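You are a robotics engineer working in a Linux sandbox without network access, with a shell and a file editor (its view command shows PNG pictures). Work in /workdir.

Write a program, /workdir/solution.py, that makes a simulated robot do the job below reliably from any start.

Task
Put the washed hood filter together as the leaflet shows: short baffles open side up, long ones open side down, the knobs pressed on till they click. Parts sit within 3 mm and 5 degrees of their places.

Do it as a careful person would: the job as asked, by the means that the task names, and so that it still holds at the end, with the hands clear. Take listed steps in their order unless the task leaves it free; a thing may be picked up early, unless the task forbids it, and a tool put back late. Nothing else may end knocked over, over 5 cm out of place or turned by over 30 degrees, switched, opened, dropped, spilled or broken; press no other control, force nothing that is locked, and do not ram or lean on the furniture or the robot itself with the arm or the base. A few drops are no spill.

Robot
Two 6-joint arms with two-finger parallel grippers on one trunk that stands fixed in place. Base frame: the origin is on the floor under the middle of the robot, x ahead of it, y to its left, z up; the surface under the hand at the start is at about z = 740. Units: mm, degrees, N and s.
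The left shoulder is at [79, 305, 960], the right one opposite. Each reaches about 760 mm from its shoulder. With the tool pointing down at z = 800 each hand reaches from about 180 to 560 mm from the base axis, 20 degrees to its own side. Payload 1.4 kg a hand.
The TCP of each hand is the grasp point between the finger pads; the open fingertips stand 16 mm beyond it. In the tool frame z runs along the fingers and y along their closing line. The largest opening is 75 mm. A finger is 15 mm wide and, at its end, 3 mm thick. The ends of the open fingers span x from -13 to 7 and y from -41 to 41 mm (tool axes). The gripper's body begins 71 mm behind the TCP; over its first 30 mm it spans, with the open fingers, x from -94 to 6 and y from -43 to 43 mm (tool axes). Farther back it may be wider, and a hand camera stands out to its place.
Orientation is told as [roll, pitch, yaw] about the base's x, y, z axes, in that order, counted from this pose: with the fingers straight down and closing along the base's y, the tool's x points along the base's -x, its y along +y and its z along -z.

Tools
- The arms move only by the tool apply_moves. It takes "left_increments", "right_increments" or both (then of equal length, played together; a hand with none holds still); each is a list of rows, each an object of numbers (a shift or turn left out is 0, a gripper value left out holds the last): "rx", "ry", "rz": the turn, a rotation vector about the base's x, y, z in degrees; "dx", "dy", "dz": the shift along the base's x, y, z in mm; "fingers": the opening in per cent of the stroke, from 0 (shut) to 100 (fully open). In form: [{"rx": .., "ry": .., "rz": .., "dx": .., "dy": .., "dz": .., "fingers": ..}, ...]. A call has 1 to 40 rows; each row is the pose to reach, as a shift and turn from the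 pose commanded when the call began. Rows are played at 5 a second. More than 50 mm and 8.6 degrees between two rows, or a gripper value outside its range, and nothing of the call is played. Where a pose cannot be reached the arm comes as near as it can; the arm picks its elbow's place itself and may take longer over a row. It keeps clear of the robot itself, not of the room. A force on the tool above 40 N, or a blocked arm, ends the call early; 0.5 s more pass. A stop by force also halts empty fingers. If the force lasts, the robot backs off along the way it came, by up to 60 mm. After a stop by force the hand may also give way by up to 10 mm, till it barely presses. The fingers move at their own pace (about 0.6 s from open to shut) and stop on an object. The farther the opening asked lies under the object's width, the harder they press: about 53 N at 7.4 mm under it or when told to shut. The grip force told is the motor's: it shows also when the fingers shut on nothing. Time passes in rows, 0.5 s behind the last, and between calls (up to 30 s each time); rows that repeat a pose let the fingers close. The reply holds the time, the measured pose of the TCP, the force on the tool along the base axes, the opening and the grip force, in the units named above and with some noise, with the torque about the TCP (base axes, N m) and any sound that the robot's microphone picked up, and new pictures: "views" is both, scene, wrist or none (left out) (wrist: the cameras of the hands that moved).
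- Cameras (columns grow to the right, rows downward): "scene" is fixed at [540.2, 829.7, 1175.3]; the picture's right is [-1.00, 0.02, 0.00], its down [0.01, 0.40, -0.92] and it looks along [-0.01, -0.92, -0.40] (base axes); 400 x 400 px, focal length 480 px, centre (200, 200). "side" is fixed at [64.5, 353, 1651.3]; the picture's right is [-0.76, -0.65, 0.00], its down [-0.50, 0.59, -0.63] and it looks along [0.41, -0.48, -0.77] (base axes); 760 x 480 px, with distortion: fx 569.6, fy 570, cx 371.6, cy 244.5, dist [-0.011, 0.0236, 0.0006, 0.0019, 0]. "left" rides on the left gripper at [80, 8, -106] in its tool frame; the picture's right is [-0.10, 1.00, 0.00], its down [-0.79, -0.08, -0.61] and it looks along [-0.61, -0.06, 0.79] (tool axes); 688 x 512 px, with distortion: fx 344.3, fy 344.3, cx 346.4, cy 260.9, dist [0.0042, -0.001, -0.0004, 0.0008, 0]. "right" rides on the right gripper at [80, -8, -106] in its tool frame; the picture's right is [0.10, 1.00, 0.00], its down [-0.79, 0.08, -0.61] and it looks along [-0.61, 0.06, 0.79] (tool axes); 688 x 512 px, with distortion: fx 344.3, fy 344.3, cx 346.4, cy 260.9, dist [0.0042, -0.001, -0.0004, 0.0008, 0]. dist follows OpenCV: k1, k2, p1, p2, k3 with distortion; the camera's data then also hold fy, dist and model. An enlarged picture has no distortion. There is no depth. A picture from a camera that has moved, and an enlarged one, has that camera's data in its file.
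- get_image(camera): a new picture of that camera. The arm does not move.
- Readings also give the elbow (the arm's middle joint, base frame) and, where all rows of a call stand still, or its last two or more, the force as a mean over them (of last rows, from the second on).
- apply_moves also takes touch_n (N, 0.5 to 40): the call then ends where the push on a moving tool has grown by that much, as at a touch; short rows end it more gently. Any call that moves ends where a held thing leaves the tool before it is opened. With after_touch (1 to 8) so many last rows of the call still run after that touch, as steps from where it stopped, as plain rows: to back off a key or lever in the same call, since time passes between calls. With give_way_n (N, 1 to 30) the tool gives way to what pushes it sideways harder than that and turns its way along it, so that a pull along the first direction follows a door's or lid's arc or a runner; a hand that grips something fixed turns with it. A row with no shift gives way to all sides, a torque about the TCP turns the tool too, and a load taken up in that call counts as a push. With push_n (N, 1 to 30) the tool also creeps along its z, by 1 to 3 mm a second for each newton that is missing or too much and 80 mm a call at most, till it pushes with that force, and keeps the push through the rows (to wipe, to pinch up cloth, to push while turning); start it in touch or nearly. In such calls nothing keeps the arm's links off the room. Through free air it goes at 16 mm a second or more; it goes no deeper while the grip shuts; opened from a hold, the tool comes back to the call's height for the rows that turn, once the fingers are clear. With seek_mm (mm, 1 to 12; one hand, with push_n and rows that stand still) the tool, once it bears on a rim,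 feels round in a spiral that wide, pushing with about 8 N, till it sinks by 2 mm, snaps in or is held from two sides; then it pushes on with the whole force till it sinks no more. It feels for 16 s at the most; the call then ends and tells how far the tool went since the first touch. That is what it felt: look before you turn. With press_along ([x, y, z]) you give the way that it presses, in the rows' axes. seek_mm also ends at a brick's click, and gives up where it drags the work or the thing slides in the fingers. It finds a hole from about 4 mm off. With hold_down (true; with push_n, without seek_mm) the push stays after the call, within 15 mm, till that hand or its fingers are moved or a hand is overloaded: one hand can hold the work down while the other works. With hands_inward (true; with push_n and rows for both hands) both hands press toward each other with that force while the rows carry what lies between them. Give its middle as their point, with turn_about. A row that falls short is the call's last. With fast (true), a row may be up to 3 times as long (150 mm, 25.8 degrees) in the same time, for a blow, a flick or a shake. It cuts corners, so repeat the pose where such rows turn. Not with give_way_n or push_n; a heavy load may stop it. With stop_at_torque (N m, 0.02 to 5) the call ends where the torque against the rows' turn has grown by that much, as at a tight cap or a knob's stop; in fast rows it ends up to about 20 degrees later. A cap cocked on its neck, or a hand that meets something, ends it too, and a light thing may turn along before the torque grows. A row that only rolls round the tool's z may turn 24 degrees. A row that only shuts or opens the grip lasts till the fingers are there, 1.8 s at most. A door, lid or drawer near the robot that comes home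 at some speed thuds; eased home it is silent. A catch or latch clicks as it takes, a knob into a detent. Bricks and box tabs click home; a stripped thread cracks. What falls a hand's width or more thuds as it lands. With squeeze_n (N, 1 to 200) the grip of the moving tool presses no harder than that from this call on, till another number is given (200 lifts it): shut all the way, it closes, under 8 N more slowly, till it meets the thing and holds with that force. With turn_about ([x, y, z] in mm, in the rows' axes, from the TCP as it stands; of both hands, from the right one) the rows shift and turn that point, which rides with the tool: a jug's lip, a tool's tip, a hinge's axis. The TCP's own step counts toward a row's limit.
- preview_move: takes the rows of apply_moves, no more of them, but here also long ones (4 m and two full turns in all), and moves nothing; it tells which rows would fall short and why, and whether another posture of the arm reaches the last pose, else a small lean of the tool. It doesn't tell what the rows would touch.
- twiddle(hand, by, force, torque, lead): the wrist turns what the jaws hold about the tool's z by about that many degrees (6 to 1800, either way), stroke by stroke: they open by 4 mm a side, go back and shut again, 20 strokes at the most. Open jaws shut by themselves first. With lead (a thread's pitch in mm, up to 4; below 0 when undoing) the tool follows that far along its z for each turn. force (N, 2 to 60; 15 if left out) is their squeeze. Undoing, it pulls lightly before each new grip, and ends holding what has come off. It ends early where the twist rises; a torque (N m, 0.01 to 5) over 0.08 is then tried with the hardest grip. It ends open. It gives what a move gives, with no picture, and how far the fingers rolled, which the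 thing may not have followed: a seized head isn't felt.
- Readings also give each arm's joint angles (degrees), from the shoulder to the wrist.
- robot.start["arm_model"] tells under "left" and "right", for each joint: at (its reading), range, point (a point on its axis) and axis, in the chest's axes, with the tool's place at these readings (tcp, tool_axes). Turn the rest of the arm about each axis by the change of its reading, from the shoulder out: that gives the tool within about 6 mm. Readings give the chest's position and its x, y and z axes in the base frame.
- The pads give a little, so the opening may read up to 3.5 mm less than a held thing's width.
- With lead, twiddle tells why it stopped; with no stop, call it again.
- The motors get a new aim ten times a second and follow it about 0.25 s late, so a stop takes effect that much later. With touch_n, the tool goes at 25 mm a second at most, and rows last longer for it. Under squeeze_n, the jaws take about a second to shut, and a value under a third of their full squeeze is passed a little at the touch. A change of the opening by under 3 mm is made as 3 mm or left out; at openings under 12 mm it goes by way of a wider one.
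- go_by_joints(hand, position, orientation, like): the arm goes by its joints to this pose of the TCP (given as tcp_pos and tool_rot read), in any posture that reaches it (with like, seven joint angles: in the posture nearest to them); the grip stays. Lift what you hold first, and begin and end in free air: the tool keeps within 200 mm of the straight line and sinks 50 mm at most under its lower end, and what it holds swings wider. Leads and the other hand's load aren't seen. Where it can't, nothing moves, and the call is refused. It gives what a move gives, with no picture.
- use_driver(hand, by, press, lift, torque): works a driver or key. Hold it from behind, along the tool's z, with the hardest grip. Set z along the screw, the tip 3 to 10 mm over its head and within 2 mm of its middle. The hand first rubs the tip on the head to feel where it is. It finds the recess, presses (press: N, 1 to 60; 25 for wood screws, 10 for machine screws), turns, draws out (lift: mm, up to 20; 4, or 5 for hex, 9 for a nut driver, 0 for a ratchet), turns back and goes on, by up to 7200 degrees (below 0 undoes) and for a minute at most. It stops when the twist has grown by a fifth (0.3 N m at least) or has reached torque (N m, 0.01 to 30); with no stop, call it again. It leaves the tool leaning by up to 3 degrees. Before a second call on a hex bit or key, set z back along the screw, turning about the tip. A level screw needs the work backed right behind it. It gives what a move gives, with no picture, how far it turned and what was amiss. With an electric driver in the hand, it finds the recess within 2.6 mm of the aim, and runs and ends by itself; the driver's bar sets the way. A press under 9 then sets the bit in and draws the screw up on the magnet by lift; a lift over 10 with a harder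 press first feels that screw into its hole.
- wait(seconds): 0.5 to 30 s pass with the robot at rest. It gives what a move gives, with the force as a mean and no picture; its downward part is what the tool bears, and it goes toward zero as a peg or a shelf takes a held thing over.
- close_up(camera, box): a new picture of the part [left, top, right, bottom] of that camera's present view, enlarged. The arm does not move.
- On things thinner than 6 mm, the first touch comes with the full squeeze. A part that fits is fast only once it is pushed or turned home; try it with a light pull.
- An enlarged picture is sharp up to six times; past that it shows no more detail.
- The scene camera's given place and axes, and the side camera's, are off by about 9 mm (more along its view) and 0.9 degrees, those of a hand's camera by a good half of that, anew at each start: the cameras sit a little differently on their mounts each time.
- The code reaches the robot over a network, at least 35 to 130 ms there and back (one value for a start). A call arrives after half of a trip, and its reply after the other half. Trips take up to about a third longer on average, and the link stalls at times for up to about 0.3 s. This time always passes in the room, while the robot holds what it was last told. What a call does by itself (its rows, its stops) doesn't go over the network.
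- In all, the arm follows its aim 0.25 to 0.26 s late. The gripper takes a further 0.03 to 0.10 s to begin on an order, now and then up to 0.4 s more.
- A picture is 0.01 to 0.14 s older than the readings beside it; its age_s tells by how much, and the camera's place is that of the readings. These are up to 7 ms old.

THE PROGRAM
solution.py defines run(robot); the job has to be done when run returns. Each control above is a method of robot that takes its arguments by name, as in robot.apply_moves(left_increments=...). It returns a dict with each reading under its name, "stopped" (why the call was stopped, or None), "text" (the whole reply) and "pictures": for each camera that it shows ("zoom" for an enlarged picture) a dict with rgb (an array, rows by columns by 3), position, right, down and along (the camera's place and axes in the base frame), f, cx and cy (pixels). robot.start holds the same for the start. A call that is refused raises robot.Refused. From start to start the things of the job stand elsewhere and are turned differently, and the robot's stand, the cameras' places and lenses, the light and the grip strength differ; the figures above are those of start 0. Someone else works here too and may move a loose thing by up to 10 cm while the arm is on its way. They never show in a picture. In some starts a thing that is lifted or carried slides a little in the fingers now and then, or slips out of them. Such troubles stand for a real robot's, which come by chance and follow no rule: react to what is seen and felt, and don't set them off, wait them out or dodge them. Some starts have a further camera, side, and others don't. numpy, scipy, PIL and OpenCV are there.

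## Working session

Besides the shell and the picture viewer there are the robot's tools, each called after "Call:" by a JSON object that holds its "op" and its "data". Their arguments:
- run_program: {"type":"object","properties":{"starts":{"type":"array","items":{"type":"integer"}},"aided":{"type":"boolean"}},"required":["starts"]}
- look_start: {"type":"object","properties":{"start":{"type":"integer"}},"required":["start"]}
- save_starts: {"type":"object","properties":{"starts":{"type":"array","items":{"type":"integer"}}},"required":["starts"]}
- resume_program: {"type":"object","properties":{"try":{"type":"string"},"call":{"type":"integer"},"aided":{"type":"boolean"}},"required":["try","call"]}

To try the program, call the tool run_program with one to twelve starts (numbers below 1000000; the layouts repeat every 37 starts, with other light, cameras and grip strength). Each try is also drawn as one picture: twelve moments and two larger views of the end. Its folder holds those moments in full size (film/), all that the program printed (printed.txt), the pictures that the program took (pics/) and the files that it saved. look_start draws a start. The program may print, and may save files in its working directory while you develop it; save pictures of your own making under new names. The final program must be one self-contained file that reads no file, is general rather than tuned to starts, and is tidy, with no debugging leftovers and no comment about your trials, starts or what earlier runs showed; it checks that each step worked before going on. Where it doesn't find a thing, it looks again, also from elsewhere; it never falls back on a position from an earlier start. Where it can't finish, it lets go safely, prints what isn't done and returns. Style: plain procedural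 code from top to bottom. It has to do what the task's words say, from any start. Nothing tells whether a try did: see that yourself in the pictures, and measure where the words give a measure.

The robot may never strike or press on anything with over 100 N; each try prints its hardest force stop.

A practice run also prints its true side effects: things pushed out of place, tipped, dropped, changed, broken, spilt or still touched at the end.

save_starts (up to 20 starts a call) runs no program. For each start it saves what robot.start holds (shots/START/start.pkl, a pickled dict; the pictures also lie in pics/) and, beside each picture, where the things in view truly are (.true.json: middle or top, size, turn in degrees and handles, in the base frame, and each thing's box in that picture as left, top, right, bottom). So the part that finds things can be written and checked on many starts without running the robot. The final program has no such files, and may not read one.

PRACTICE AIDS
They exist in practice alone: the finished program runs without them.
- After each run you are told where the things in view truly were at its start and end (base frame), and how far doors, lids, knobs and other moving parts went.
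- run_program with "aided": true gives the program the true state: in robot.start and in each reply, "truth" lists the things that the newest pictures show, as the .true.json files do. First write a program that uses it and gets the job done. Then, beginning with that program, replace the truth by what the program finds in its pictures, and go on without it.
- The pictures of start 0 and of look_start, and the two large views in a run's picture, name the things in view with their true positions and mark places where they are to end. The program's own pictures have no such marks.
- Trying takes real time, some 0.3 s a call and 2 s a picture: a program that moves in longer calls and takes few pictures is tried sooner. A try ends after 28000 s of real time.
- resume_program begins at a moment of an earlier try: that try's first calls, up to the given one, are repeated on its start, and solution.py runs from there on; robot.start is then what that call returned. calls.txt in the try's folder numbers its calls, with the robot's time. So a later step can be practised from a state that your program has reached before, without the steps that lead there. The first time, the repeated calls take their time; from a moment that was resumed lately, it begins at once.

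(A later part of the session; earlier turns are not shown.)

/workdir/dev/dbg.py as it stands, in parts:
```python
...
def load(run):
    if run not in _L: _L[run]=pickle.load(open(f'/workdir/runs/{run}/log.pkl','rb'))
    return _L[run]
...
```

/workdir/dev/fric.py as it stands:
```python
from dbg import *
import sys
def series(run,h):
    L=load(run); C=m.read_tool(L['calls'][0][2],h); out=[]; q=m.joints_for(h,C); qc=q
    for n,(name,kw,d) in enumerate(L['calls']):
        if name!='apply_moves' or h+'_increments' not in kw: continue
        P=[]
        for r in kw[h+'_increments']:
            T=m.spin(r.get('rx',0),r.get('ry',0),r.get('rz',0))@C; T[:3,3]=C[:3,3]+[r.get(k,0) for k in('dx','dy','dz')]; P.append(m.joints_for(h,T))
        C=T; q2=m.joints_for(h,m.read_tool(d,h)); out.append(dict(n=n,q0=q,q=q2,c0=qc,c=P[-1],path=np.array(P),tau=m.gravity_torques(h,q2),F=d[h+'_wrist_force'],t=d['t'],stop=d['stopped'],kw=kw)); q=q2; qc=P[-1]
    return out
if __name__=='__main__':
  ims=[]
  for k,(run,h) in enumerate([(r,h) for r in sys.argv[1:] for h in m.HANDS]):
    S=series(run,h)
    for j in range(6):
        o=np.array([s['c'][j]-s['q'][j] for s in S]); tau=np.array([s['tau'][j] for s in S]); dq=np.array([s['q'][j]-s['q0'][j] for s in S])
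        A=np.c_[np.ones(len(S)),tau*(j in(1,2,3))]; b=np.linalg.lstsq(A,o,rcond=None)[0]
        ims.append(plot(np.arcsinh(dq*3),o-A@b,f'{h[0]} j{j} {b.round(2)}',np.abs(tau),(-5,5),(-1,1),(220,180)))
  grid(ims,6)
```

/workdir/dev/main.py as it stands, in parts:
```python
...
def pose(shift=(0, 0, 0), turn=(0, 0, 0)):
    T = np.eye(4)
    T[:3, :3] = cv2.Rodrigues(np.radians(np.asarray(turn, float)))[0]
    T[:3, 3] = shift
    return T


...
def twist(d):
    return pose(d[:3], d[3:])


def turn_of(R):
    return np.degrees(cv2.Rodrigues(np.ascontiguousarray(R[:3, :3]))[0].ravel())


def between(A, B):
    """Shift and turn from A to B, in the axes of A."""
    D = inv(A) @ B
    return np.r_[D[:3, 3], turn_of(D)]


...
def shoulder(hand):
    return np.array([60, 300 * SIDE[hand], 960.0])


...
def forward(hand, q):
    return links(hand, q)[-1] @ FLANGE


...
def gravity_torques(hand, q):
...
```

```bash
cd /workdir/dev; cat > fric3.py <<'E'
from fric import *
from scipy.optimize import least_squares
def jac(h,q):
    T=m.forward(h,q); return np.array([np.r_[(m.forward(h,q+.01*e)-T)[:3,3],m.turn_of(m.forward(h,q+.01*e)@m.inv(T))]/.01 for e in np.eye(6)]).T
for run in sys.argv[1:]:
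  for h in m.HANDS:
    S=series(run,h)
    for s in S: s['J']=jac(h,s['q']); s['Ji']=np.linalg.inv(s['J'])
    use=np.array([len(s['path'])<=5 and np.abs(s['c']-s['c0']).max()>1e-6 and abs(s['F'][2])<7 for s in S])
    if use.sum()<20: continue
    def res(x,full=False):
        out=[]; u=np.zeros(6); carry=np.zeros(6)
        for s in S:
            b=np.abs(x[:6]); q=s['q0'].copy(); c0=s['c0']; P=s['path']-s['Ji']@carry*x[6]
            for c in P:
                d=u+c-c0; u=np.clip(d,-b,b); q+=d-u; c0=c
            e=s['J']@(s['q']-q); out.append(e); carry=np.clip(e,-2,2)*[1,1,1,0,0,0]+np.clip(e,-.4,.4)*[0,0,0,1,1,1] if len(P)<=5 else 0*e
        out=np.array(out)[use]
        return out if full else (out*[1,1,1,4,4,4]).ravel()
    r=least_squares(res,np.r_[[.2]*6,.3],loss='soft_l1',max_nfev=15); e=res(r.x,True)
    print(run,h,use.sum(),r.x,'mad',1.48*np.median(np.abs(e),0),'mean',np.median(e,0)[:3])
E
python fric3.py 007_start3 007_start5; cat > bl.py <<'E'
# backlash / arm error model check on frame fits
from fric import *
from scipy.optimize import least_squares
for run in sys.argv[1:]:
  L=load(run); job=L['job']
  for h in m.HANDS:
    S=series(run,h); D=[]
    for t in L['tracks']:
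        if t['kind']!='frame' or t['hand']!=h or t['score']<.55: continue
        prev=[s for s in S if s['n']<t['call']]; u=np.zeros(6)
        for s in prev:
            pts=np.vstack([s['q0'],s['path'][:-1]+(s['q0']-s['c0']),s['q']])
            for d in np.diff(pts,axis=0): u=np.clip(u+d/W,-1,1) if (W:=.15) else 0
        q=prev[-1]['q']; ray=np.r_[m.inv(t['T'])[:3,3],0,0,0]
        R=t['cov']+np.diag(np.square([.3,.3,.3,.1,.1,.1]))+np.outer(ray,ray)*.002**2
        D.append((q,u,t['T'],np.linalg.cholesky(np.linalg.inv(R)).T,m.gravity_torques(h,q)))
    if len(D)<20: continue
    F=L['tracks'][30]['frame']; root=m.pose(m.shoulder(h))
    for mode in (0,1,2):
        def res(x,full=False):
            out=[]
            for q,u,T,Wh,tau in D:
                C=root@m.twist(x[:6])@m.inv(root)@m.forward(h,q+x[6:12]+x[12:18]*tau+(mode==1)*x[24:30]*u+(mode==2)*x[24:30]*np.tanh(tau/.1))@m.twist(x[18:24])@job.arms[h].mount
                e=m.between(m.inv(C)@F,T); out.append(e if full else Wh@e)
            return np.array(out) if full else np.r_[np.ravel(out),x/np.r_[m.ARM_SPREAD,[.3]*6]]
        r=least_squares(res,np.zeros(30),loss='soft_l1',max_nfev=6); e=res(r.x,True)
        print(run,h,len(D),mode,round(r.cost),e.std(0),r.x[24:] if mode else '')
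        if mode==1: print('    ',r.x[:24].round(1))
E
python bl.py 007_start3 007_start5
```

```text
007_start3 left 43 [0.11 0.45 0.23 0.17 0.2  0.19 0.59] mad [0.86 0.59 1.58 0.14 0.18 0.11] mean [-0.21  0.05 -0.19]
007_start5 left 32 [0.12 0.42 0.15 0.1  0.23 0.21 0.52] mad [0.87 0.53 1.01 0.1  0.28 0.11] mean [ 0.23  0.03 -0.15]
007_start5 right 29 [ 0.1   0.85  0.12  0.07  0.13  0.11 -0.68] mad [1.27 0.74 1.92 0.2  0.3  0.18] mean [0.11 0.05 0.  ]
007_start3 left 27 0 1129 [3.84 3.23 1.98 0.76 0.13 0.18] 
007_start3 left 27 1 1156 [3.7  3.28 2.22 0.78 0.14 0.17] [ 0.02  0.06 -0.05 -0.02 -0.02 -0.01]
     [ 0.   0.  -0.  -0.  -0.   0.1  0.1 -0.  -0.1 -0.1  0.  -0.1  0.   0.1 -0.3 -0.   0.   0.   0.   0.   0.   0.  -0.1 -0.1]
007_start3 left 27 2 1301 [5.46 3.85 3.64 0.71 0.26 0.18] [ 0.   -0.01 -0.04 -0.03  0.01  0.  ]
007_start5 left 43 0 1656 [4.57 3.16 3.21 0.4  0.25 0.2 ] 
007_start5 left 43 1 1650 [4.54 3.13 3.23 0.39 0.26 0.2 ] [ 0.    0.02 -0.02  0.01 -0.   -0.  ]
     [ 0.  -0.  -0.   0.  -0.   0.   0.  -0.  -0.  -0.   0.  -0.   0.  -0.  -0.2 -0.   0.   0.  -0.  -0.   0.  -0.  -0.  -0. ]
007_start5 left 43 2 1634 [4.53 3.14 3.16 0.4  0.25 0.2 ] [-0.   -0.01 -0.05 -0.02  0.01  0.  ]
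007_start5 right 41 0 3975 [10.47  9.61  2.62  1.14  0.33  0.21] 
007_start5 right 41 1 3974 [10.47  9.61  2.62  1.14  0.33  0.21] [ 0.  0.  0. -0. -0.  0.]
     [-0.  -0.  -0.  -0.   0.   0.   0.   0.   0.   0.  -0.  -0.  -0.   0.1  0.   0.  -0.  -0.   0.  -0.   0.   0.   0.  -0. ]
007_start5 right 41 2 3971 [10.46  9.61  2.62  1.14  0.33  0.21] [-0.    0.01  0.01  0.   -0.    0.  ]
```

```bash
cd /workdir/dev; python - <<'E'
s=open('bl.py').read()
s=s.replace("r=least_squares(res,np.zeros(30),loss='soft_l1',max_nfev=6); e=res(r.x,True)","r=gn(res,np.zeros(30)); e=res(r.x,True)")
s=s.replace("for run in","""def gn(res,x):
    for it in range(5):
        r=res(x); J=np.array([(res(x+.01*e)-r)/.01 for e in np.eye(len(x))]).T; w=1/np.sqrt(1+r**2/4) if it>1 else np.ones(len(r)); x=x-np.linalg.solve((J.T*w)@J,J.T@(w*r))
    return m.Record(x=x,cost=np.sum(np.minimum(res(x)**2,16)))
for run in""",1).replace("e.std(0)","1.48*np.median(np.abs(e),0)")
open('bl.py','w').write(s)
E
python bl.py 007_start3 007_start5
```

```text
007_start3 left 27 0 240 [0.64 0.58 0.3  0.05 0.1  0.14] 
007_start3 left 27 1 233 [0.65 0.56 0.25 0.05 0.08 0.14] [-0.   -0.02 -0.01 -0.01 -0.02 -0.01]
     [-3.9  4.3  2.4  0.2  0.3 -0.1 -0.3 -1.1  0.1 -3.1  0.7 -0.3  0.   0.1  0.1  0.1  0.6  0.  -0.2  0.5 -1.7  0.4 -0.5 -0.4]
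007_start3 left 27 2 210 [0.56 0.54 0.27 0.04 0.07 0.12] [ 0.   -0.04  0.03  0.09  0.4   0.  ]
007_start5 left 43 0 615 [0.81 1.01 0.51 0.05 0.08 0.16] 
007_start5 left 43 1 526 [0.61 1.19 0.55 0.06 0.08 0.16] [ 0.02 -0.04 -0.03 -0.02 -0.02 -0.05]
     [-2.8 -0.3  4.1  0.2 -0.8 -0.2 -1.  -0.1 -0.4 -3.1  1.1 -0.5  0.   0.   0.2  0.1  0.2  0.   1.   1.3 -0.5 -0.2 -0.1 -0.8]
007_start5 left 43 2 593 [0.72 1.08 0.57 0.05 0.08 0.13] [ 0.    0.   -0.    0.06  0.34  0.  ]
007_start5 right 41 0 575 [0.69 1.41 0.66 0.06 0.09 0.18] 
007_start5 right 41 1 464 [0.57 1.14 0.52 0.07 0.1  0.15] [-0.08  0.01  0.01  0.06 -0.05 -0.04]
     [ 8.   3.8  1.2  0.1 -0.3 -0.1 -0.5 -0.6  0.7  1.2 -0.3 -2.5  0.   0.1  0.   0.4  0.2  0.   0.8 -1.5 -0.7 -0.4 -0.3 -2. ]
007_start5 right 41 2 522 [0.83 1.45 0.58 0.07 0.09 0.16] [ 0.   -0.01  0.04  0.17  0.21  0.  ]
```

```bash
cd /workdir/dev; cat > bl2.py <<'E'
from fric import *
def gn(res,x):
    for it in range(4):
        r=res(x); J=np.array([(res(x+.01*e)-r)/.01 for e in np.eye(len(x))]).T; w=1/np.sqrt(1+r**2/4) if it>1 else np.ones(len(r)); x=x-np.linalg.solve((J.T*w)@J,J.T@(w*r))
    return x
for run,h in (('007_start3','left'),('007_start5','right')):
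    L=load(run); job=L['job']; S=series(run,h); D=[]
    for t in L['tracks']:
        if t['kind']!='frame' or t['hand']!=h or t['score']<.55 or t['call']>110: continue
        prev=[s for s in S if s['n']<t['call']]; q=prev[-1]['q']; ray=np.r_[m.inv(t['T'])[:3,3],0,0,0]
        R=t['cov']+np.diag(np.square([.25,.25,.25,.07,.07,.07]))+np.outer(ray,ray)*.002**2
        D.append((q,t['T'],np.linalg.cholesky(np.linalg.inv(R)).T,m.gravity_torques(h,q),t['call'],[s['q'][0]-s['q0'][0] for s in prev[-3:]],len(prev[-1]['path'])))
    F=L['tracks'][30]['frame']; root=m.pose(m.shoulder(h))
    def res(x,full=False):
        out=[]
        for i,(q,T,Wh,tau,*_) in enumerate(D):
            C=root@m.twist(x[:6])@m.inv(root)@m.forward(h,q+x[6:12]+x[12:18]*tau+x[24:30]*np.tanh(tau/.1)+x[30+i]*np.eye(6)[0])@m.twist(x[18:24])@job.arms[h].mount
            e=m.between(m.inv(C)@F,T); out.append(e if full else Wh@e)
        return np.array(out) if full else np.r_[np.ravel(out),x/np.r_[m.ARM_SPREAD,[.3]*6,[.15]*len(D)]]
    x=gn(res,np.zeros(30+len(D))); e=res(x,True); print(run,h,1.48*np.median(np.abs(e),0),x[24:30])
    print('; '.join(f"{d[4]}: {x[30+i]:+.2f} <{d[5][-2] if len(d[5])>1 else 0:+.2f} {d[5][-1]:+.2f}/{d[6]}" for i,d in enumerate(D)))
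E
python bl2.py
```

```text
007_start3 left [0.4  0.16 0.34 0.05 0.06 0.07] [ 0.   -0.05  0.01  0.07  0.24  0.  ]
3: -0.07 <+0.00 -49.92/16; 5: +0.10 <-49.92 -3.02/10; 7: +0.04 <-3.02 -9.60/10; 9: -0.07 <-9.60 +54.40/14; 11: +0.12 <+54.40 -4.88/10; 32: +0.03 <-0.01 -38.11/25; 37: +0.03 <+0.24 -0.28/1; 40: -0.17 <+0.20 -0.02/1; 46: -0.14 <-0.07 +0.13/5; 65: +0.02 <+56.77 -43.71/16; 71: -0.08 <+43.27 -50.33/14; 77: +0.03 <+50.23 -26.84/13; 79: -0.07 <-26.84 -33.93/12; 87: +0.02 <+61.47 -30.80/10; 93: -0.02 <+30.30 -36.74/10; 98: +0.10 <+36.53 -8.72/10; 104: +0.05 <+8.92 -6.75/6; 110: +0.04 <+6.63 -2.05/6
007_start5 right [0.2  0.14 0.37 0.05 0.08 0.05] [ 0.   -0.01  0.05  0.02  0.3   0.  ]
13: +0.02 <+0.00 +35.11/14; 15: -0.08 <+35.11 +5.83/10; 17: -0.07 <+5.83 +8.25/10; 19: +0.04 <+8.25 -49.68/14; 21: -0.08 <-49.68 +2.77/10; 53: -0.03 <-13.25 +52.31/21; 56: +0.13 <-0.21 -0.18/1; 62: +0.15 <-0.09 -9.97/10; 65: +0.09 <-0.19 -0.13/1; 71: +0.00 <+0.07 +0.05/5; 73: +0.10 <+0.05 -0.63/6; 75: +0.12 <-0.63 -0.41/4; 79: +0.00 <+0.07 +0.31/9; 84: +0.02 <+0.22 -0.16/1; 89: -0.15 <+0.09 -0.02/1; 90: -0.15 <+0.09 -0.02/1; 91: -0.15 <+0.09 -0.02/1; 96: -0.09 <-0.00 -0.01/5; 98: +0.13 <-0.01 -3.42/6; 101: +0.08 <-0.22 +0.08/1; 109: -0.08 <-0.06 +0.35/7
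```

```bash
cd /workdir; ls; wc -l src/*.py dev/*.py dev/*.sh; cat src/a_geometry.py
```

```text
dev
pics
runs
shots
solution.py
src
start0
   243 src/a_geometry.py
   331 src/b_vision.py
   203 src/c_motion.py
   218 src/d_job.py
    43 dev/ba.py
    38 dev/ba0.py
    46 dev/base.py
    32 dev/bl.py
    21 dev/bl2.py
    38 dev/dbg.py
     5 dev/extra.py
    23 dev/fing.py
    35 dev/fm.py
    13 dev/fr.py
     6 dev/fr2.py
    20 dev/fric.py
    22 dev/fric2.py
    21 dev/fric3.py
    32 dev/ke.py
    58 dev/kin.py
    13 dev/lay.py
   995 dev/main.py
    39 dev/pm.py
    17 dev/pm2.py
    12 dev/summ.py
    23 dev/t1.py
    26 dev/t2.py
    30 dev/t3.py
   124 dev/vis.py
    62 dev/wrap.py
     2 dev/build.sh
    16 dev/mk.sh
  2807 total
"""Puts the hood filter together: short baffles, long baffles, clamp bars, knobs.

The hand cameras fit edge models of the frame and the parts. A Kalman filter turns these fits into
the poses of the things and into a correction of each arm's readings. Parts that one arm cannot
carry all the way are set down where the other arm reaches them. Units: mm, degrees, N.
"""
from types import SimpleNamespace as Record

import cv2
import numpy as np
from numpy.linalg import inv, norm
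from scipy.spatial import ConvexHull

HANDS = ("left", "right")
SIDE = {"left": 1, "right": -1}
OTHER = {"left": "right", "right": "left"}
REST_Z = 744.0      # things on the trays and on the mat stand at this height
SAFE_Z = 825.0      # nothing carried goes lower than this on its way
PITCH = 52.06       # from one baffle to the next
STUD_X, STUD_Y = 88.7, 132.2


# ---------------------------------------------------------------- poses

def pose(shift=(0, 0, 0), turn=(0, 0, 0)):
    T = np.eye(4)
    T[:3, :3] = cv2.Rodrigues(np.radians(np.asarray(turn, float)))[0]
    T[:3, 3] = shift
    return T


def spin(x=0, y=0, z=0):
    return pose(turn=(x, y, z))


def twist(d):
    return pose(d[:3], d[3:])


def turn_of(R):
    return np.degrees(cv2.Rodrigues(np.ascontiguousarray(R[:3, :3]))[0].ravel())


def between(A, B):
    """Shift and turn from A to B, in the axes of A."""
    D = inv(A) @ B
    return np.r_[D[:3, 3], turn_of(D)]


def apply(T, points):
    return np.asarray(points, float) @ T[:3, :3].T + T[:3, 3]


def raised(T, height):
    return pose((0, 0, height)) @ T


def heading(T):
    return np.degrees(np.arctan2(T[1, 0], T[0, 0]))


def leaning(lean):
    """The tool pointing down, its fingers leaning toward +x and closing along y."""
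    return spin(y=180 - lean)


# ---------------------------------------------------------------- shapes

def solid(points):
    """A convex body: its corners, its face planes, and its edges with the two face normals."""
    hull = ConvexHull(points)
    eq = hull.equations
    edges = [np.r_[hull.points[np.delete(corners, k)].ravel(), eq[i, :3], eq[j, :3]]
             for i, corners in enumerate(hull.simplices) for k, j in enumerate(hull.neighbors[i])
             if j > i and eq[i, :3] @ eq[j, :3] < 0.99999]
    planes = eq[np.unique(np.round(eq, 4) + 0.0, axis=0, return_index=True)[1]]
    return Record(points=hull.points[hull.vertices], planes=planes, edges=np.array(edges))


def block(*layers):
    return solid([(x, y, z) for x0, x1, y0, y1, z in layers for x in (x0, x1) for y in (y0, y1)])


def box(x0, x1, y0, y1, z0, z1):
    return block((x0, x1, y0, y1, z0), (x0, x1, y0, y1, z1))


def circle(radius, z):
    a = np.arange(24) * np.pi / 12
    return np.c_[radius * np.cos(a), radius * np.sin(a), np.full(24, z)]


def lathe(T, *rings):
    return solid(apply(T, np.vstack([circle(radius, z) for radius, z in rings])))


def hole(x, radius, z):
    """The edges round the top of a hole."""
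    a = circle(radius, z) + (x, 0, 0)
    b = np.roll(a, 1, axis=0)
    return np.c_[a, b, np.tile((0, 0, 1), (24, 1)), ((x, 0, z) - (a + b) / 2) / radius]


def depth_in(solids, points):
    """How deep each point lies in the nearest body; below zero outside."""
    return np.max([-(points @ s.planes[:, :3].T + s.planes[:, 3]).max(1) for s in solids], axis=0)


def shape(solids, step, more_edges=()):
    """Bodies together with points spread along their outer edges."""
    edges = np.vstack([s.edges for s in solids] + list(more_edges))
    length = norm(edges[:, 3:6] - edges[:, :3], axis=1)
    count = np.ceil(length / step).astype(int)
    part = np.concatenate([(np.arange(n) + 0.5) / n for n in count])[:, None]
    edges, length, count = (np.repeat(a, count, axis=0) for a in (edges, length, count))
    run, n1, n2 = edges[:, 3:6] - edges[:, :3], edges[:, 6:9], edges[:, 9:]
    points = edges[:, :3] + part * run
    weight = np.minimum(1, length / count / (0.7 * step))
    weight *= np.where(np.maximum(n1[:, 2], n2[:, 2]) > 0.5, 1, 0.6)
    keep = depth_in(solids, points + 0.1 * (n1 + n2)) < 0
    corners = np.vstack([s.points for s in solids])
    return Record(solids=solids, points=points[keep], along=(run / length[:, None])[keep], n1=n1[keep],
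                  n2=n2[keep], weight=weight[keep], low=corners.min(0), high=corners.max(0))


def frame_shape():
    solids = []
    for s in (-1, 1):
        rail = (-79.4, 79.4, s * 121.8, s * 142)
        wall = (s * 97.3, s * 100.5, -122.1, 122.1)
        solids += [block((*rail, 0), (*rail, 14.8), (-79.4, 79.4, s * 123.7, s * 140.3, 18.3)),
                   block((*wall, 0), (*wall, 16), (s * 98, s * 99.8, -122.1, 122.1, 19.2)),
                   box(s * 64.1, s * 98, -122.1, 122.1, 0, 3.5),
                   box(s * 81.3, s * 98, -122.1, 122.1, 1, 7.2)]
        for t in (-1, 1):
            solids += [box(s * 79.4, s * 100.5, t * 122.1, t * 142, 0, 22.7),
                       lathe(pose((s * STUD_X, t * STUD_Y, 0)), (2.95, 20), (2.95, 37), (1.95, 38))]
        for y in PITCH * np.arange(-1.5, 2):
            tooth = (s * 66.1, s * 81.1, y - 8.2, y + 8.2)
            seat = (s * 81.7, s * 97.5, y - 14.3, y + 14.3)
            solids += [block((*tooth, 1), (*tooth, 11.1), (s * 66.1, s * 81.1, y - 5.4, y + 5.4, 16)),
                       block((*seat, 2), (*seat, 17.1), (s * 82.7, s * 96, y - 11.9, y + 11.9, 21))]
    return shape(solids, 4)


def bar_shape():
    solids = [box(-141, 141, -8.85, 8.85, 0, 5.5),
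              lathe(pose((0, 0, 33.5), (0, 90, 0)), (2.8, -41), (2.8, 41))]
    solids += [lathe(pose((x, 0, 0)), (2.8, 4), (2.8, 29.5)) for x in (-45, 45)]
    return shape(solids, 3, [hole(x, 4, 5.5) for x in (-STUD_Y, STUD_Y)])


def finger_solids(width):
    """The outer ends of the fingers, in the tool's axes."""
    corners = [(6, 0, 16), (-6.5, 0, 16), (6, 1.9, 16), (-6.5, 1.9, 16),
               (6.5, 1.8, -40), (6.5, 15.4, -40), (-54.8, 1.8, -40), (-54.8, 1.9, -40)]
    return [solid([(x, s * (width / 2 + y), z) for x, y, z in corners]) for s in (-1, 1)]


def hand_solids(width):
    """A generous outline of the gripper, in the tool's axes."""
    corners = [(7, 0, 16), (-8, 0, 16), (7, 3, 16), (-8, 3, 16),
               (7, 0, -71), (7, 28, -71), (-94, 0, -71), (-94, 10, -71)]
    fingers = [solid([(x, s * (width / 2 + y), z) for x, y, z in corners]) for s in (-1, 1)]
    return fingers + [box(-94, 8, -55, 55, -105, -60), box(-80, -8, -36, 36, -240, -100)]


# Loose parts have their origin in the middle of their foot and their length along x.
SHAPES = {
    "frame": frame_shape(),
    "short": shape([box(-80, 80, -15.5, 15.5, 0, 1.4)]
                   + [box(-80, 80, s * 15.5, s * 16.85, 0, 12.85) for s in (-1, 1)], 3),
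    "long": shape([box(-95.5, 95.5, -16.6, 16.6, 0, 12.8)], 3),
    "bar": bar_shape(),
    "knob": shape([lathe(pose(), (8.75, 0), (8.75, 10.7)),
                   lathe(pose(), (8.75, 9.7), (11, 12), (11, 17.8), (5, 19.8))], 2),
}

# Where the parts belong, in the frame's axes and in the order of the leaflet.
PLACES = {
    "short": [pose((0, k * PITCH, 3.5)) for k in range(-2, 3)],
    "long": [pose((0, (k + 0.5) * PITCH, 8.5)) for k in range(-2, 2)],
    "bar": [pose((s * STUD_X, 0, 22.7), (0, 0, 90)) for s in (-1, 1)],
    "knob": [pose((s * STUD_X, t * STUD_Y, 28.2)) for s in (-1, 1) for t in (-1, 1)],
}


# ---------------------------------------------------------------- the arms

LINKS = np.array([(0, 0, 0), (20, 0, 0), (0, 0, 264), (245, 0, 60), (74, 0, 0), (0, 0, 0)], float)
AXES = np.array([(0, 0, 1), (0, 1, 0), (0, 1, 0), (0, 1, 0), (0, 0, 1), (1, 0, 0)], float)
FLANGE = pose((166.4, 0, -44), (0, 90, 0))
FOREARM, FOREARM_BEND = np.hypot(245, 60), np.degrees(np.arctan2(245, 60))
LOWEST = np.array([-140, -88, 16 - FOREARM_BEND, -88, -88, -118])
HIGHEST = np.array([140, 118, 85, 88, 88, 118])
MASSES = [(1.4, (0, 0, 132)), (1.0, (122, 0, 30)), (0.45, (37, 0, 0)), (0.4, (35, 0, 0)), (0.8, (70, 0, 0))]
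FRICTION = np.array([0.15, 0.35, 0.35, 0.35, 0.25, 0.25])   # a joint trails its command by this much


def shoulder(hand):
    return np.array([60, 300 * SIDE[hand], 960.0])


def links(hand, q):
    frames = [pose(shoulder(hand))]
    for link, axis, angle in zip(LINKS, AXES, q):
        frames.append(frames[-1] @ pose(link, axis * angle))
    return frames[1:]


def forward(hand, q):
    return links(hand, q)[-1] @ FLANGE


def joints_for(hand, T):
    """The joint angles for a tool pose. Out of reach, the elbow comes out straight."""
    wrist = T @ inv(FLANGE)
    x, y, z = wrist[:3, 3] - shoulder(hand)
    base = np.arctan2(y, x)
    R = spin(z=-np.degrees(base)) @ wrist
    pitch = np.arctan2(-R[2, 0], R[0, 0])
    out, up = np.hypot(x, y) - 20 - 74 * np.cos(pitch), z + 74 * np.sin(pitch)
    bend = np.arccos(np.clip((out ** 2 + up ** 2 - 264 ** 2 - FOREARM ** 2) / (528 * FOREARM), -1, 1))
    upper = np.arctan2(out, up) - np.arctan2(FOREARM * np.sin(bend), 264 + FOREARM * np.cos(bend))
    elbow = bend - np.radians(FOREARM_BEND)
    return np.degrees([base, upper, elbow, pitch - upper - elbow,
                       np.arcsin(np.clip(R[1, 0], -1, 1)), np.arctan2(-R[1, 2], R[1, 1])])


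def gravity_torques(hand, q):
    frames = links(hand, q)
    torques, mass, moment = np.zeros(6), 0, np.zeros(3)
    for j in range(5, 0, -1):
        kg, centre = MASSES[j - 1]
        mass, moment = mass + kg, moment + kg * apply(frames[j], centre)
        arm, axis = moment - mass * frames[j][:3, 3], frames[j][:3, :3] @ AXES[j]
        torques[j] = 0.0098 * (axis[1] * arm[0] - axis[0] * arm[1])
    return torques


def read_tool(reply, hand):
    roll, pitch, yaw = reply[hand + "_tool_rot"]
    return pose(reply[hand + "_tcp_pos"], (0, 0, yaw)) @ spin(y=pitch) @ spin(x=roll) @ leaning(0)
```

```bash
cd /workdir; cat src/b_vision.py
```

```text
# ---------------------------------------------------------------- fitting shapes to a picture

def shot_of(picture):
    """A picture without its distortion, ready for finding edges."""
    f, centre = picture["f"], np.array([picture["cx"], picture["cy"]]) - 0.5
    lens = [np.array([[f, 0, centre[0]], [0, fy, centre[1]], [0, 0, 1]]) for fy in (picture.get("fy", f), f)]
    maps = cv2.initUndistortRectifyMap(lens[0], np.array(picture.get("dist", [0] * 5), float), None, lens[1],
                                       picture["rgb"].shape[1::-1], cv2.CV_32F)
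    rgb = cv2.remap(picture["rgb"], *maps, cv2.INTER_CUBIC, borderMode=cv2.BORDER_REPLICATE)
    return Record(rgb=rgb, f=f, centre=centre, size=np.array(rgb.shape[1::-1]),
                  tone=cv2.GaussianBlur(np.log(rgb.astype(np.float32) + 25), (0, 0), 0.7))


def pixels(shot, points):
    return shot.centre + shot.f * points[:, :2] / np.maximum(points[:, 2:], 1)


def in_picture(shot, points):
    u = pixels(shot, points)
    return (points[:, 2] > 15) & (u > 3).all(1) & (u < shot.size - 4).all(1)


def behind(solids, T, points, grow):
    """Which points the bodies at T hide; T and the points are in the camera's axes."""
    back = inv(T)
    rays, hidden = points @ back[:3, :3].T, np.zeros(len(points), bool)
    for s in solids:
        slope = s.planes[:, :3] @ rays.T + 1e-9
        t = -(s.planes @ back[:, 3] - grow)[:, None] / slope
        hidden |= np.where(slope < 0, t, 0).max(0, initial=0) < np.where(slope > 0, t, 1).min(0, initial=1)
    return hidden


def visible(shot, form, T, screens):
    """The edge points that show. Screens are (bodies, pose, margin) that may stand before them."""
    points, rays = apply(T, form.points), form.points - inv(T)[:3, 3]
    front1, front2 = np.sum(rays * form.n1, 1) < 0, np.sum(rays * form.n2, 1) < 0
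    crease = front1 & (np.sum(form.n1 * form.n2, 1) < 0.9)
    index = np.flatnonzero(((front1 != front2) | crease) & in_picture(shot, points))
    for solids, place, grow in list(screens) + [(form.solids, T, -0.15)]:
        index = index[~behind(solids, place, points[index], grow)]
    return index


def edges_of(shot, form, T, index, prior):
    """Where these edge points lie in the picture, and how they move across the edge with the pose."""
    points, along = apply(T, form.points[index]), form.along[index] @ T[:3, :3].T
    depth = points[:, 2:]
    tangent = along[:, :2] - points[:, :2] * along[:, 2:] / depth
    length = norm(tangent, axis=1, keepdims=True) + 1e-9
    tangent /= length
    normal = tangent[:, ::-1] * (-1, 1)
    slope = (np.c_[normal, -np.sum(normal * points[:, :2], 1)[:, None] / depth] * shot.f / depth) @ T[:3, :3]
    J = np.c_[slope, np.radians(np.cross(form.points[index], slope))]
    weight = form.weight[index] * np.minimum(1, length * shot.f / depth)[:, 0]
    leverage = weight * np.sum(J @ inv((J.T * weight) @ J + 30 * inv(prior)) * J, 1)
    return Record(at=pixels(shot, points), tangent=tangent, normal=normal, J=J, weight=weight,
                  share=(weight / weight.sum() + leverage / leverage.sum()) / 2)


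def contrast(shot, edges, reach):
    """The strength of the picture's edges, every half pixel across each of the shape's edges."""
    across, tone = np.arange(-reach - 0.5, reach + 0.6, 0.5), 0
    for k in range(-2, 3):
        u = ((edges.at + k * edges.tangent)[:, None] + across[:, None] * edges.normal[:, None]).astype(np.float32)
        tone = tone + cv2.remap(shot.tone, u, None, cv2.INTER_LINEAR, borderMode=cv2.BORDER_REPLICATE)
    return norm(tone[:, 2:] - tone[:, :-2], axis=2) / 5


def rough_fit(shot, form, T, prior, screens, seed):
    """The best of many poses drawn round T."""
    random = np.random.default_rng(seed)
    edges = edges_of(shot, form, T, random.permutation(visible(shot, form, T, screens))[:500], prior)
    spread = np.sqrt(np.sum(edges.J @ prior * edges.J, 1))
    reach = int(np.clip(3 * np.percentile(spread, 95), 8, 60))
    strength = contrast(shot, edges, reach)
    strength = (strength / (strength + 0.08)).astype(np.float32)
    tries = random.normal(size=(4000, 6)) @ np.linalg.cholesky(prior).T
    for blur in np.geomspace(reach / 6, 0.8, 7):
        ridge = cv2.GaussianBlur(strength, (0, 1), 2 * blur) - cv2.GaussianBlur(strength, (0, 1), 8 * blur)
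        ridge[:, [0, -1]] = 0
        column = np.clip(np.rint(2 * (tries @ edges.J.T + reach)), 0, 4 * reach).astype(int)
        score = ridge[np.arange(len(ridge)), column] @ edges.share
        score = score / max(score.max(), 1e-6) - 0.01 * np.sum(tries @ inv(prior) * tries, 1)
        best = tries[np.argsort(-score)[:50]]
        near = inv((edges.J.T * edges.share) @ edges.J / (0.6 * blur) ** 2 + 4 * inv(prior))
        tries = np.vstack([best, np.repeat(best, 20, 0) + random.normal(size=(1000, 6)) @ np.linalg.cholesky(near).T])
    return T @ twist(best[0])


def fine_fit(shot, form, T, expected, prior, screens):
    """Draws the shape's edges onto the picture's. Gives the pose, a score, and the pose's covariance."""
    for reach, widths in ((6, np.geomspace(3, 1.2, 8)), (4, (1.2, 1, 0.8, 0.7, 0.6, 0.6))):
        index = visible(shot, form, T, screens)
        if len(index) < 12:
            return Record(pose=T, score=0, covariance=prior)
        edges = edges_of(shot, form, T, index, prior)
        strength = contrast(shot, edges, reach)
        a, b, c = strength[:, :-2], strength[:, 1:-1], strength[:, 2:]
        vertex = np.clip(0.5 * (a - c) / np.minimum(a - 2 * b + c, -1e-9), -0.5, 0.5)
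        offset = 0.5 * (np.arange(1, 4 * reach) + vertex) - reach
        clear = np.maximum(b - 0.012, 0) * ((b > a) & (b >= c))
        clear = clear / (clear + 0.04)
        step, gone = np.zeros(6), between(expected, T)
        for width in widths:
            miss = offset - (edges.J @ step)[:, None]
            match = clear * np.exp(-0.5 * (miss / width) ** 2)
            total = match.sum(1) + 1e-9
            weighted = edges.J.T * edges.weight * total / (total + 0.25) / (2 * width) ** 2
            covariance = inv(weighted @ edges.J + inv(prior))
            step += covariance @ (weighted @ (np.sum(match * miss, 1) / total) - inv(prior) @ (step + gone))
        T = T @ twist(step)
    return Record(pose=T, score=(clear * np.exp(-0.5 * miss ** 2)).max(1) @ edges.share, covariance=covariance)


def fit(shot, form, T, prior, screens=()):
    if len(visible(shot, form, T, screens)) < 12:
        return Record(pose=T, score=0, covariance=prior)
    starts = [T] + [rough_fit(shot, form, T, prior, screens, seed) for seed in range(2)]
    fits = [fine_fit(shot, form, start, T, 4 * prior, screens) for start in starts]
    return max(fits, key=lambda f: f.score - 0.004 * between(T, f.pose) @ inv(prior) @ between(T, f.pose))


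def camera_mount(reply, hand):
    """Where the camera sits on the tool, measured from the fingertips in its own picture."""
    picture = reply["pictures"][hand]
    left, _, right = np.linalg.svd(np.c_[picture["right"], picture["down"], picture["along"]])
    camera = pose(picture["position"])
    camera[:3, :3] = left @ right
    tips = shape(finger_solids(reply[hand + "_width"]), 2)
    tips.weight *= np.clip((tips.points[:, 2] + 30) / 30, 1e-3, 1)
    prior = np.diag(np.square([4, 4, 5, 0.08, 0.08, 0.08]))
    return inv(fit(shot_of(picture), tips, inv(camera) @ read_tool(reply, hand), prior).pose)


# ---------------------------------------------------------------- spotting things by their colour

CELL = 2.5
GRID = np.stack(np.meshgrid(np.arange(170, 830, CELL), np.arange(-650, 700, CELL), indexing="ij"), -1)
SHOWS_AT = {"frame": 14, "short": 7, "long": 12.8, "bar": 5.5, "knob": 14}   # height of the face seen from above
SURE = {"frame": 0.45, "short": 0.82, "long": 0.82, "bar": 0.8, "knob": 0.78}


def zones(kind, x, y):
    """The parts of a thing's outline seen from above: those on it and those round it."""
    x, y, (length, width, _) = np.abs(x), np.abs(y), SHAPES[kind].high
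    if kind == "knob":
        return [np.hypot(x, y) < 9], [np.abs(np.hypot(x, y) - 22) < 4]
    if kind == "frame":
        return ([(np.abs(x - 83) < 13) & (y < 125), (np.abs(y - 132) < 7) & (x < 90)],
                [(x < 52) & (y < 108), (np.abs(x - 116) < 8) & (y < 140), (np.abs(y - 157) < 8) & (x < 100)])
    on = y < width - 3
    return ([on & (x < length - 3), on & (np.abs(x - length + 9) < 6)],
            [(np.abs(y - width - 9) < 4) & (x < length), on & (np.abs(x - length - 9) < 6)])


def stencil(kind, yaw):
    half = int(norm(SHAPES[kind].high[:2]) / CELL) + 10
    x, y = np.mgrid[-half:half + 1, -half:half + 1] * CELL
    c, s = np.cos(np.radians(yaw)), np.sin(np.radians(yaw))
    on, around = zones(kind, c * x + s * y, c * y - s * x)
    return [np.float32(sum(z / z.sum() for z in group) / len(group) / 2) for group in (on, around)]


def from_above(shot, camera, height, screens):
    """The picture laid onto a level plane: how metallic and how dark each cell is, zero where unseen."""
    points = apply(inv(camera), np.c_[GRID.reshape(-1, 2), np.full(GRID.size // 2, height)])
    seen = in_picture(shot, points) & (norm(points, axis=1) < 2.6 * (camera[2, 3] - height))
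    for solids, place, grow in screens:
        seen[seen] = ~behind(solids, place, points[seen], grow)
    u = pixels(shot, points).reshape(GRID.shape).astype(np.float32)
    rgb = cv2.remap(cv2.GaussianBlur(shot.rgb, (0, 0), 1), u, None, cv2.INTER_LINEAR) + np.float32(1)
    seen, light = seen.reshape(GRID.shape[:2]), rgb.max(2)
    dark = np.clip((0.55 - light / (np.median(light[seen]) if seen.any() else 255)) / 0.1, -1, 1)
    metal = np.minimum(np.clip((rgb.min(2) / light - 0.68) / 0.08, -1, 1), -dark)
    return np.float32(metal * seen), np.float32(dark * seen)


def spot(shot, camera, kind, screens):
    """Level poses at which the picture shows something like this kind of thing, each with a score."""
    metal, dark = from_above(shot, camera, REST_Z + SHOWS_AT[kind], screens)
    yaws = [0] if kind == "knob" else np.arange(-90, 90, 2 if kind == "bar" else 4)
    scores = []
    for yaw in yaws:
        on, around = stencil(kind, yaw)
        layers = [(dark, on), (np.maximum(dark, metal), -around)] if kind == "knob" else [(metal, on - around)]
        scores.append(sum(cv2.filter2D(a, -1, k, borderType=cv2.BORDER_CONSTANT) for a, k in layers))
    best, which, found = np.max(scores, 0), np.argmax(scores, 0), []
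    while best.max() > SURE[kind] and len(found) < 8:
        cell = np.unravel_index(best.argmax(), best.shape)
        found.append((best[cell], kind, pose((*GRID[cell], REST_Z), (0, 0, yaws[which[cell]]))))
        best[norm(GRID - GRID[cell], axis=2) < 24] = 0
    return found


# ---------------------------------------------------------------- what is known, and how well

# An arm's error: its base's pose, its joints' zeros, their sag under weight, and its tool's pose.
ARM_SPREAD = np.r_[4, 4, 4, 0.6, 0.6, 0.6, [1.5] * 6, [0.15] * 6, 3, 3, 3, 1.5, 1.5, 1.5]
ARM_DRIFT = np.r_[[0] * 18, 0.6, 0.6, 0.6, 0.12, 0.12, 0.12]    # what 200 mm of travel add to it
LYING = (15, 15, 0.3, 0.2, 0.1, 6)
GOOD_FIT = 0.42


def begin(robot):
    kinds = ["frame"] + [kind for kind, places in PLACES.items() for _ in places]
    things = [Record(kind=kind, form=SHAPES[kind], pose=None, holder=None, place=None,
                     slot=np.arange(6) + 48 + 6 * i) for i, kind in enumerate(kinds)]
    arms = {hand: Record(slot=np.arange(24) + 24 * i, mount=camera_mount(robot.start, hand), slack=np.zeros(6),
                         last_look=read_tool(robot.start, hand)) for i, hand in enumerate(HANDS)}
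    spread = np.r_[ARM_SPREAD, ARM_SPREAD, np.ones(6 * len(things))]
    return Record(robot=robot, reply=robot.start, arms=arms, things=things, frame=things[0],
                  state=np.zeros(len(spread)), covariance=np.diag(spread ** 2))


def joints(job, hand):
    return joints_for(hand, read_tool(job.reply, hand))


def tool(job, hand, q=None, state=None):
    """The true pose of the tool at these readings of the joints."""
    q = joints(job, hand) if q is None else q
    base, zero, sag, tip = (job.state if state is None else state)[job.arms[hand].slot].reshape(4, 6)
    root = pose(shoulder(hand))
    return root @ twist(base) @ inv(root) @ forward(hand, q + zero + sag * gravity_torques(hand, q)) @ twist(tip)


def aim(job, hand, T):
    """The readings of the joints at which the tool truly is at T."""
    q = joints_for(hand, T)
    for _ in range(2):
        q = joints_for(hand, forward(hand, q) @ inv(tool(job, hand, q)) @ T)
    return q


def camera(job, hand, state=None):
    return tool(job, hand, state=state) @ job.arms[hand].mount


def where(job, thing, state=None):
    """A thing's pose in the base frame. The pose of a held thing is kept in its tool's axes."""
    own = thing.pose if state is None else thing.pose @ twist(state[thing.slot])
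    return tool(job, thing.holder, state=state) @ own if thing.holder else own


def suppose(job, thing, T, spread, holder=None):
    """Forgets what was known about a thing's pose and starts anew from T."""
    thing.pose, thing.holder = T, holder
    job.covariance[thing.slot] = job.covariance[:, thing.slot] = 0
    doubt(job, thing, spread)


def doubt(job, thing, spread):
    job.covariance[thing.slot, thing.slot] += np.square(spread)


def known(job):
    return [thing for thing in job.things if thing.pose is not None]


def photo(job, hand):
    arm, now = job.arms[hand], read_tool(job.reply, hand)
    travel = min(norm(between(arm.last_look, now) * (1, 1, 1, 3, 3, 3)) / 200 + 0.05, 2)
    job.covariance[arm.slot, arm.slot] += travel * ARM_DRIFT ** 2
    arm.last_look = now
    shot = shot_of(job.robot.get_image(camera=hand)["pictures"][hand])
    shot.hand = hand
    return shot


def hands_in(job, shot):
    back = inv(camera(job, shot.hand))
    return [(hand_solids(job.reply[hand + "_width"]), back @ tool(job, hand), 1.5) for hand in HANDS]


def track(job, shot, thing, leeway=30):
    """Looks for a thing where it is expected, at most about leeway beside that, and learns from it."""
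    def view(state):
        return inv(camera(job, shot.hand, state)) @ where(job, thing, state)

    expected, J = view(job.state), np.zeros((6, len(job.state)))
    for i in np.r_[thing.slot, job.arms[shot.hand].slot, job.arms[thing.holder or shot.hand].slot]:
        J[:, i] = between(expected, view(job.state + 0.01 * (np.arange(len(job.state)) == i))) / 0.01
    ray = np.r_[inv(expected)[:3, 3], 0, 0, 0]
    blur = np.diag(np.square([0.15, 0.15, 0.15, 0.1, 0.1, 0.1]))
    blur += np.outer(ray, ray) * (0.002 if thing is job.frame else 0.007) ** 2
    spread = J @ job.covariance @ J.T
    beside = np.diag([1, 1, 1, 0, 0, 1.5]) - np.outer(ray, ray) / (ray @ ray)
    prior = inv(inv(spread + 9 * blur) + beside / leeway ** 2)
    back = inv(camera(job, shot.hand))
    screens = hands_in(job, shot) + [(other.form.solids, back @ where(job, other), 0.7)
                                     for other in known(job) if other is not thing]
    found = fit(shot, thing.form, expected, prior, screens)
    surprise, total = between(expected, found.pose), spread + found.covariance + blur
    if found.score < GOOD_FIT or surprise @ inv(total) @ surprise > 45:
        return False
    gain = job.covariance @ J.T @ inv(total)
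    job.state += gain @ surprise
    job.covariance -= gain @ total @ gain.T
    for other in known(job):
        other.pose = other.pose @ twist(job.state[other.slot])
        job.state[other.slot] = 0
    return True


def recognise(job, shot, kinds):
    """Enters the loose things of these kinds that a picture shows. Gives those that it saw."""
    screens, seen = hands_in(job, shot), []
    spots = [s for kind in kinds for s in spot(shot, camera(job, shot.hand), kind, screens)]
    for _, kind, T in sorted(spots, key=lambda s: -s[0]):
        under = [thing for thing in known(job) if not thing.holder and covers(thing, T[:3, 3])]
        free = [thing for thing in job.things if thing.kind == kind and thing.pose is None]
        thing = (under + free + [None])[0]
        if thing is None or thing.kind != kind or thing.place is not None or any(thing is s for s in seen):
            continue
        before = thing.pose
        if before is None or not track(job, shot, thing):
            suppose(job, thing, T, LYING if kind != "knob" else LYING[:5] + (0.1,))
            if not track(job, shot, thing, leeway=3):
                thing.pose = before
                continue
        seen.append(thing)
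    return seen


def covers(thing, point, margin=8):
    """Whether a point lies over or under a thing that is not held."""
    local = apply(inv(thing.pose), (point[0], point[1], thing.pose[2, 3]))
    return bool((np.abs(local[:2]) < thing.form.high[:2] + margin).all())
```

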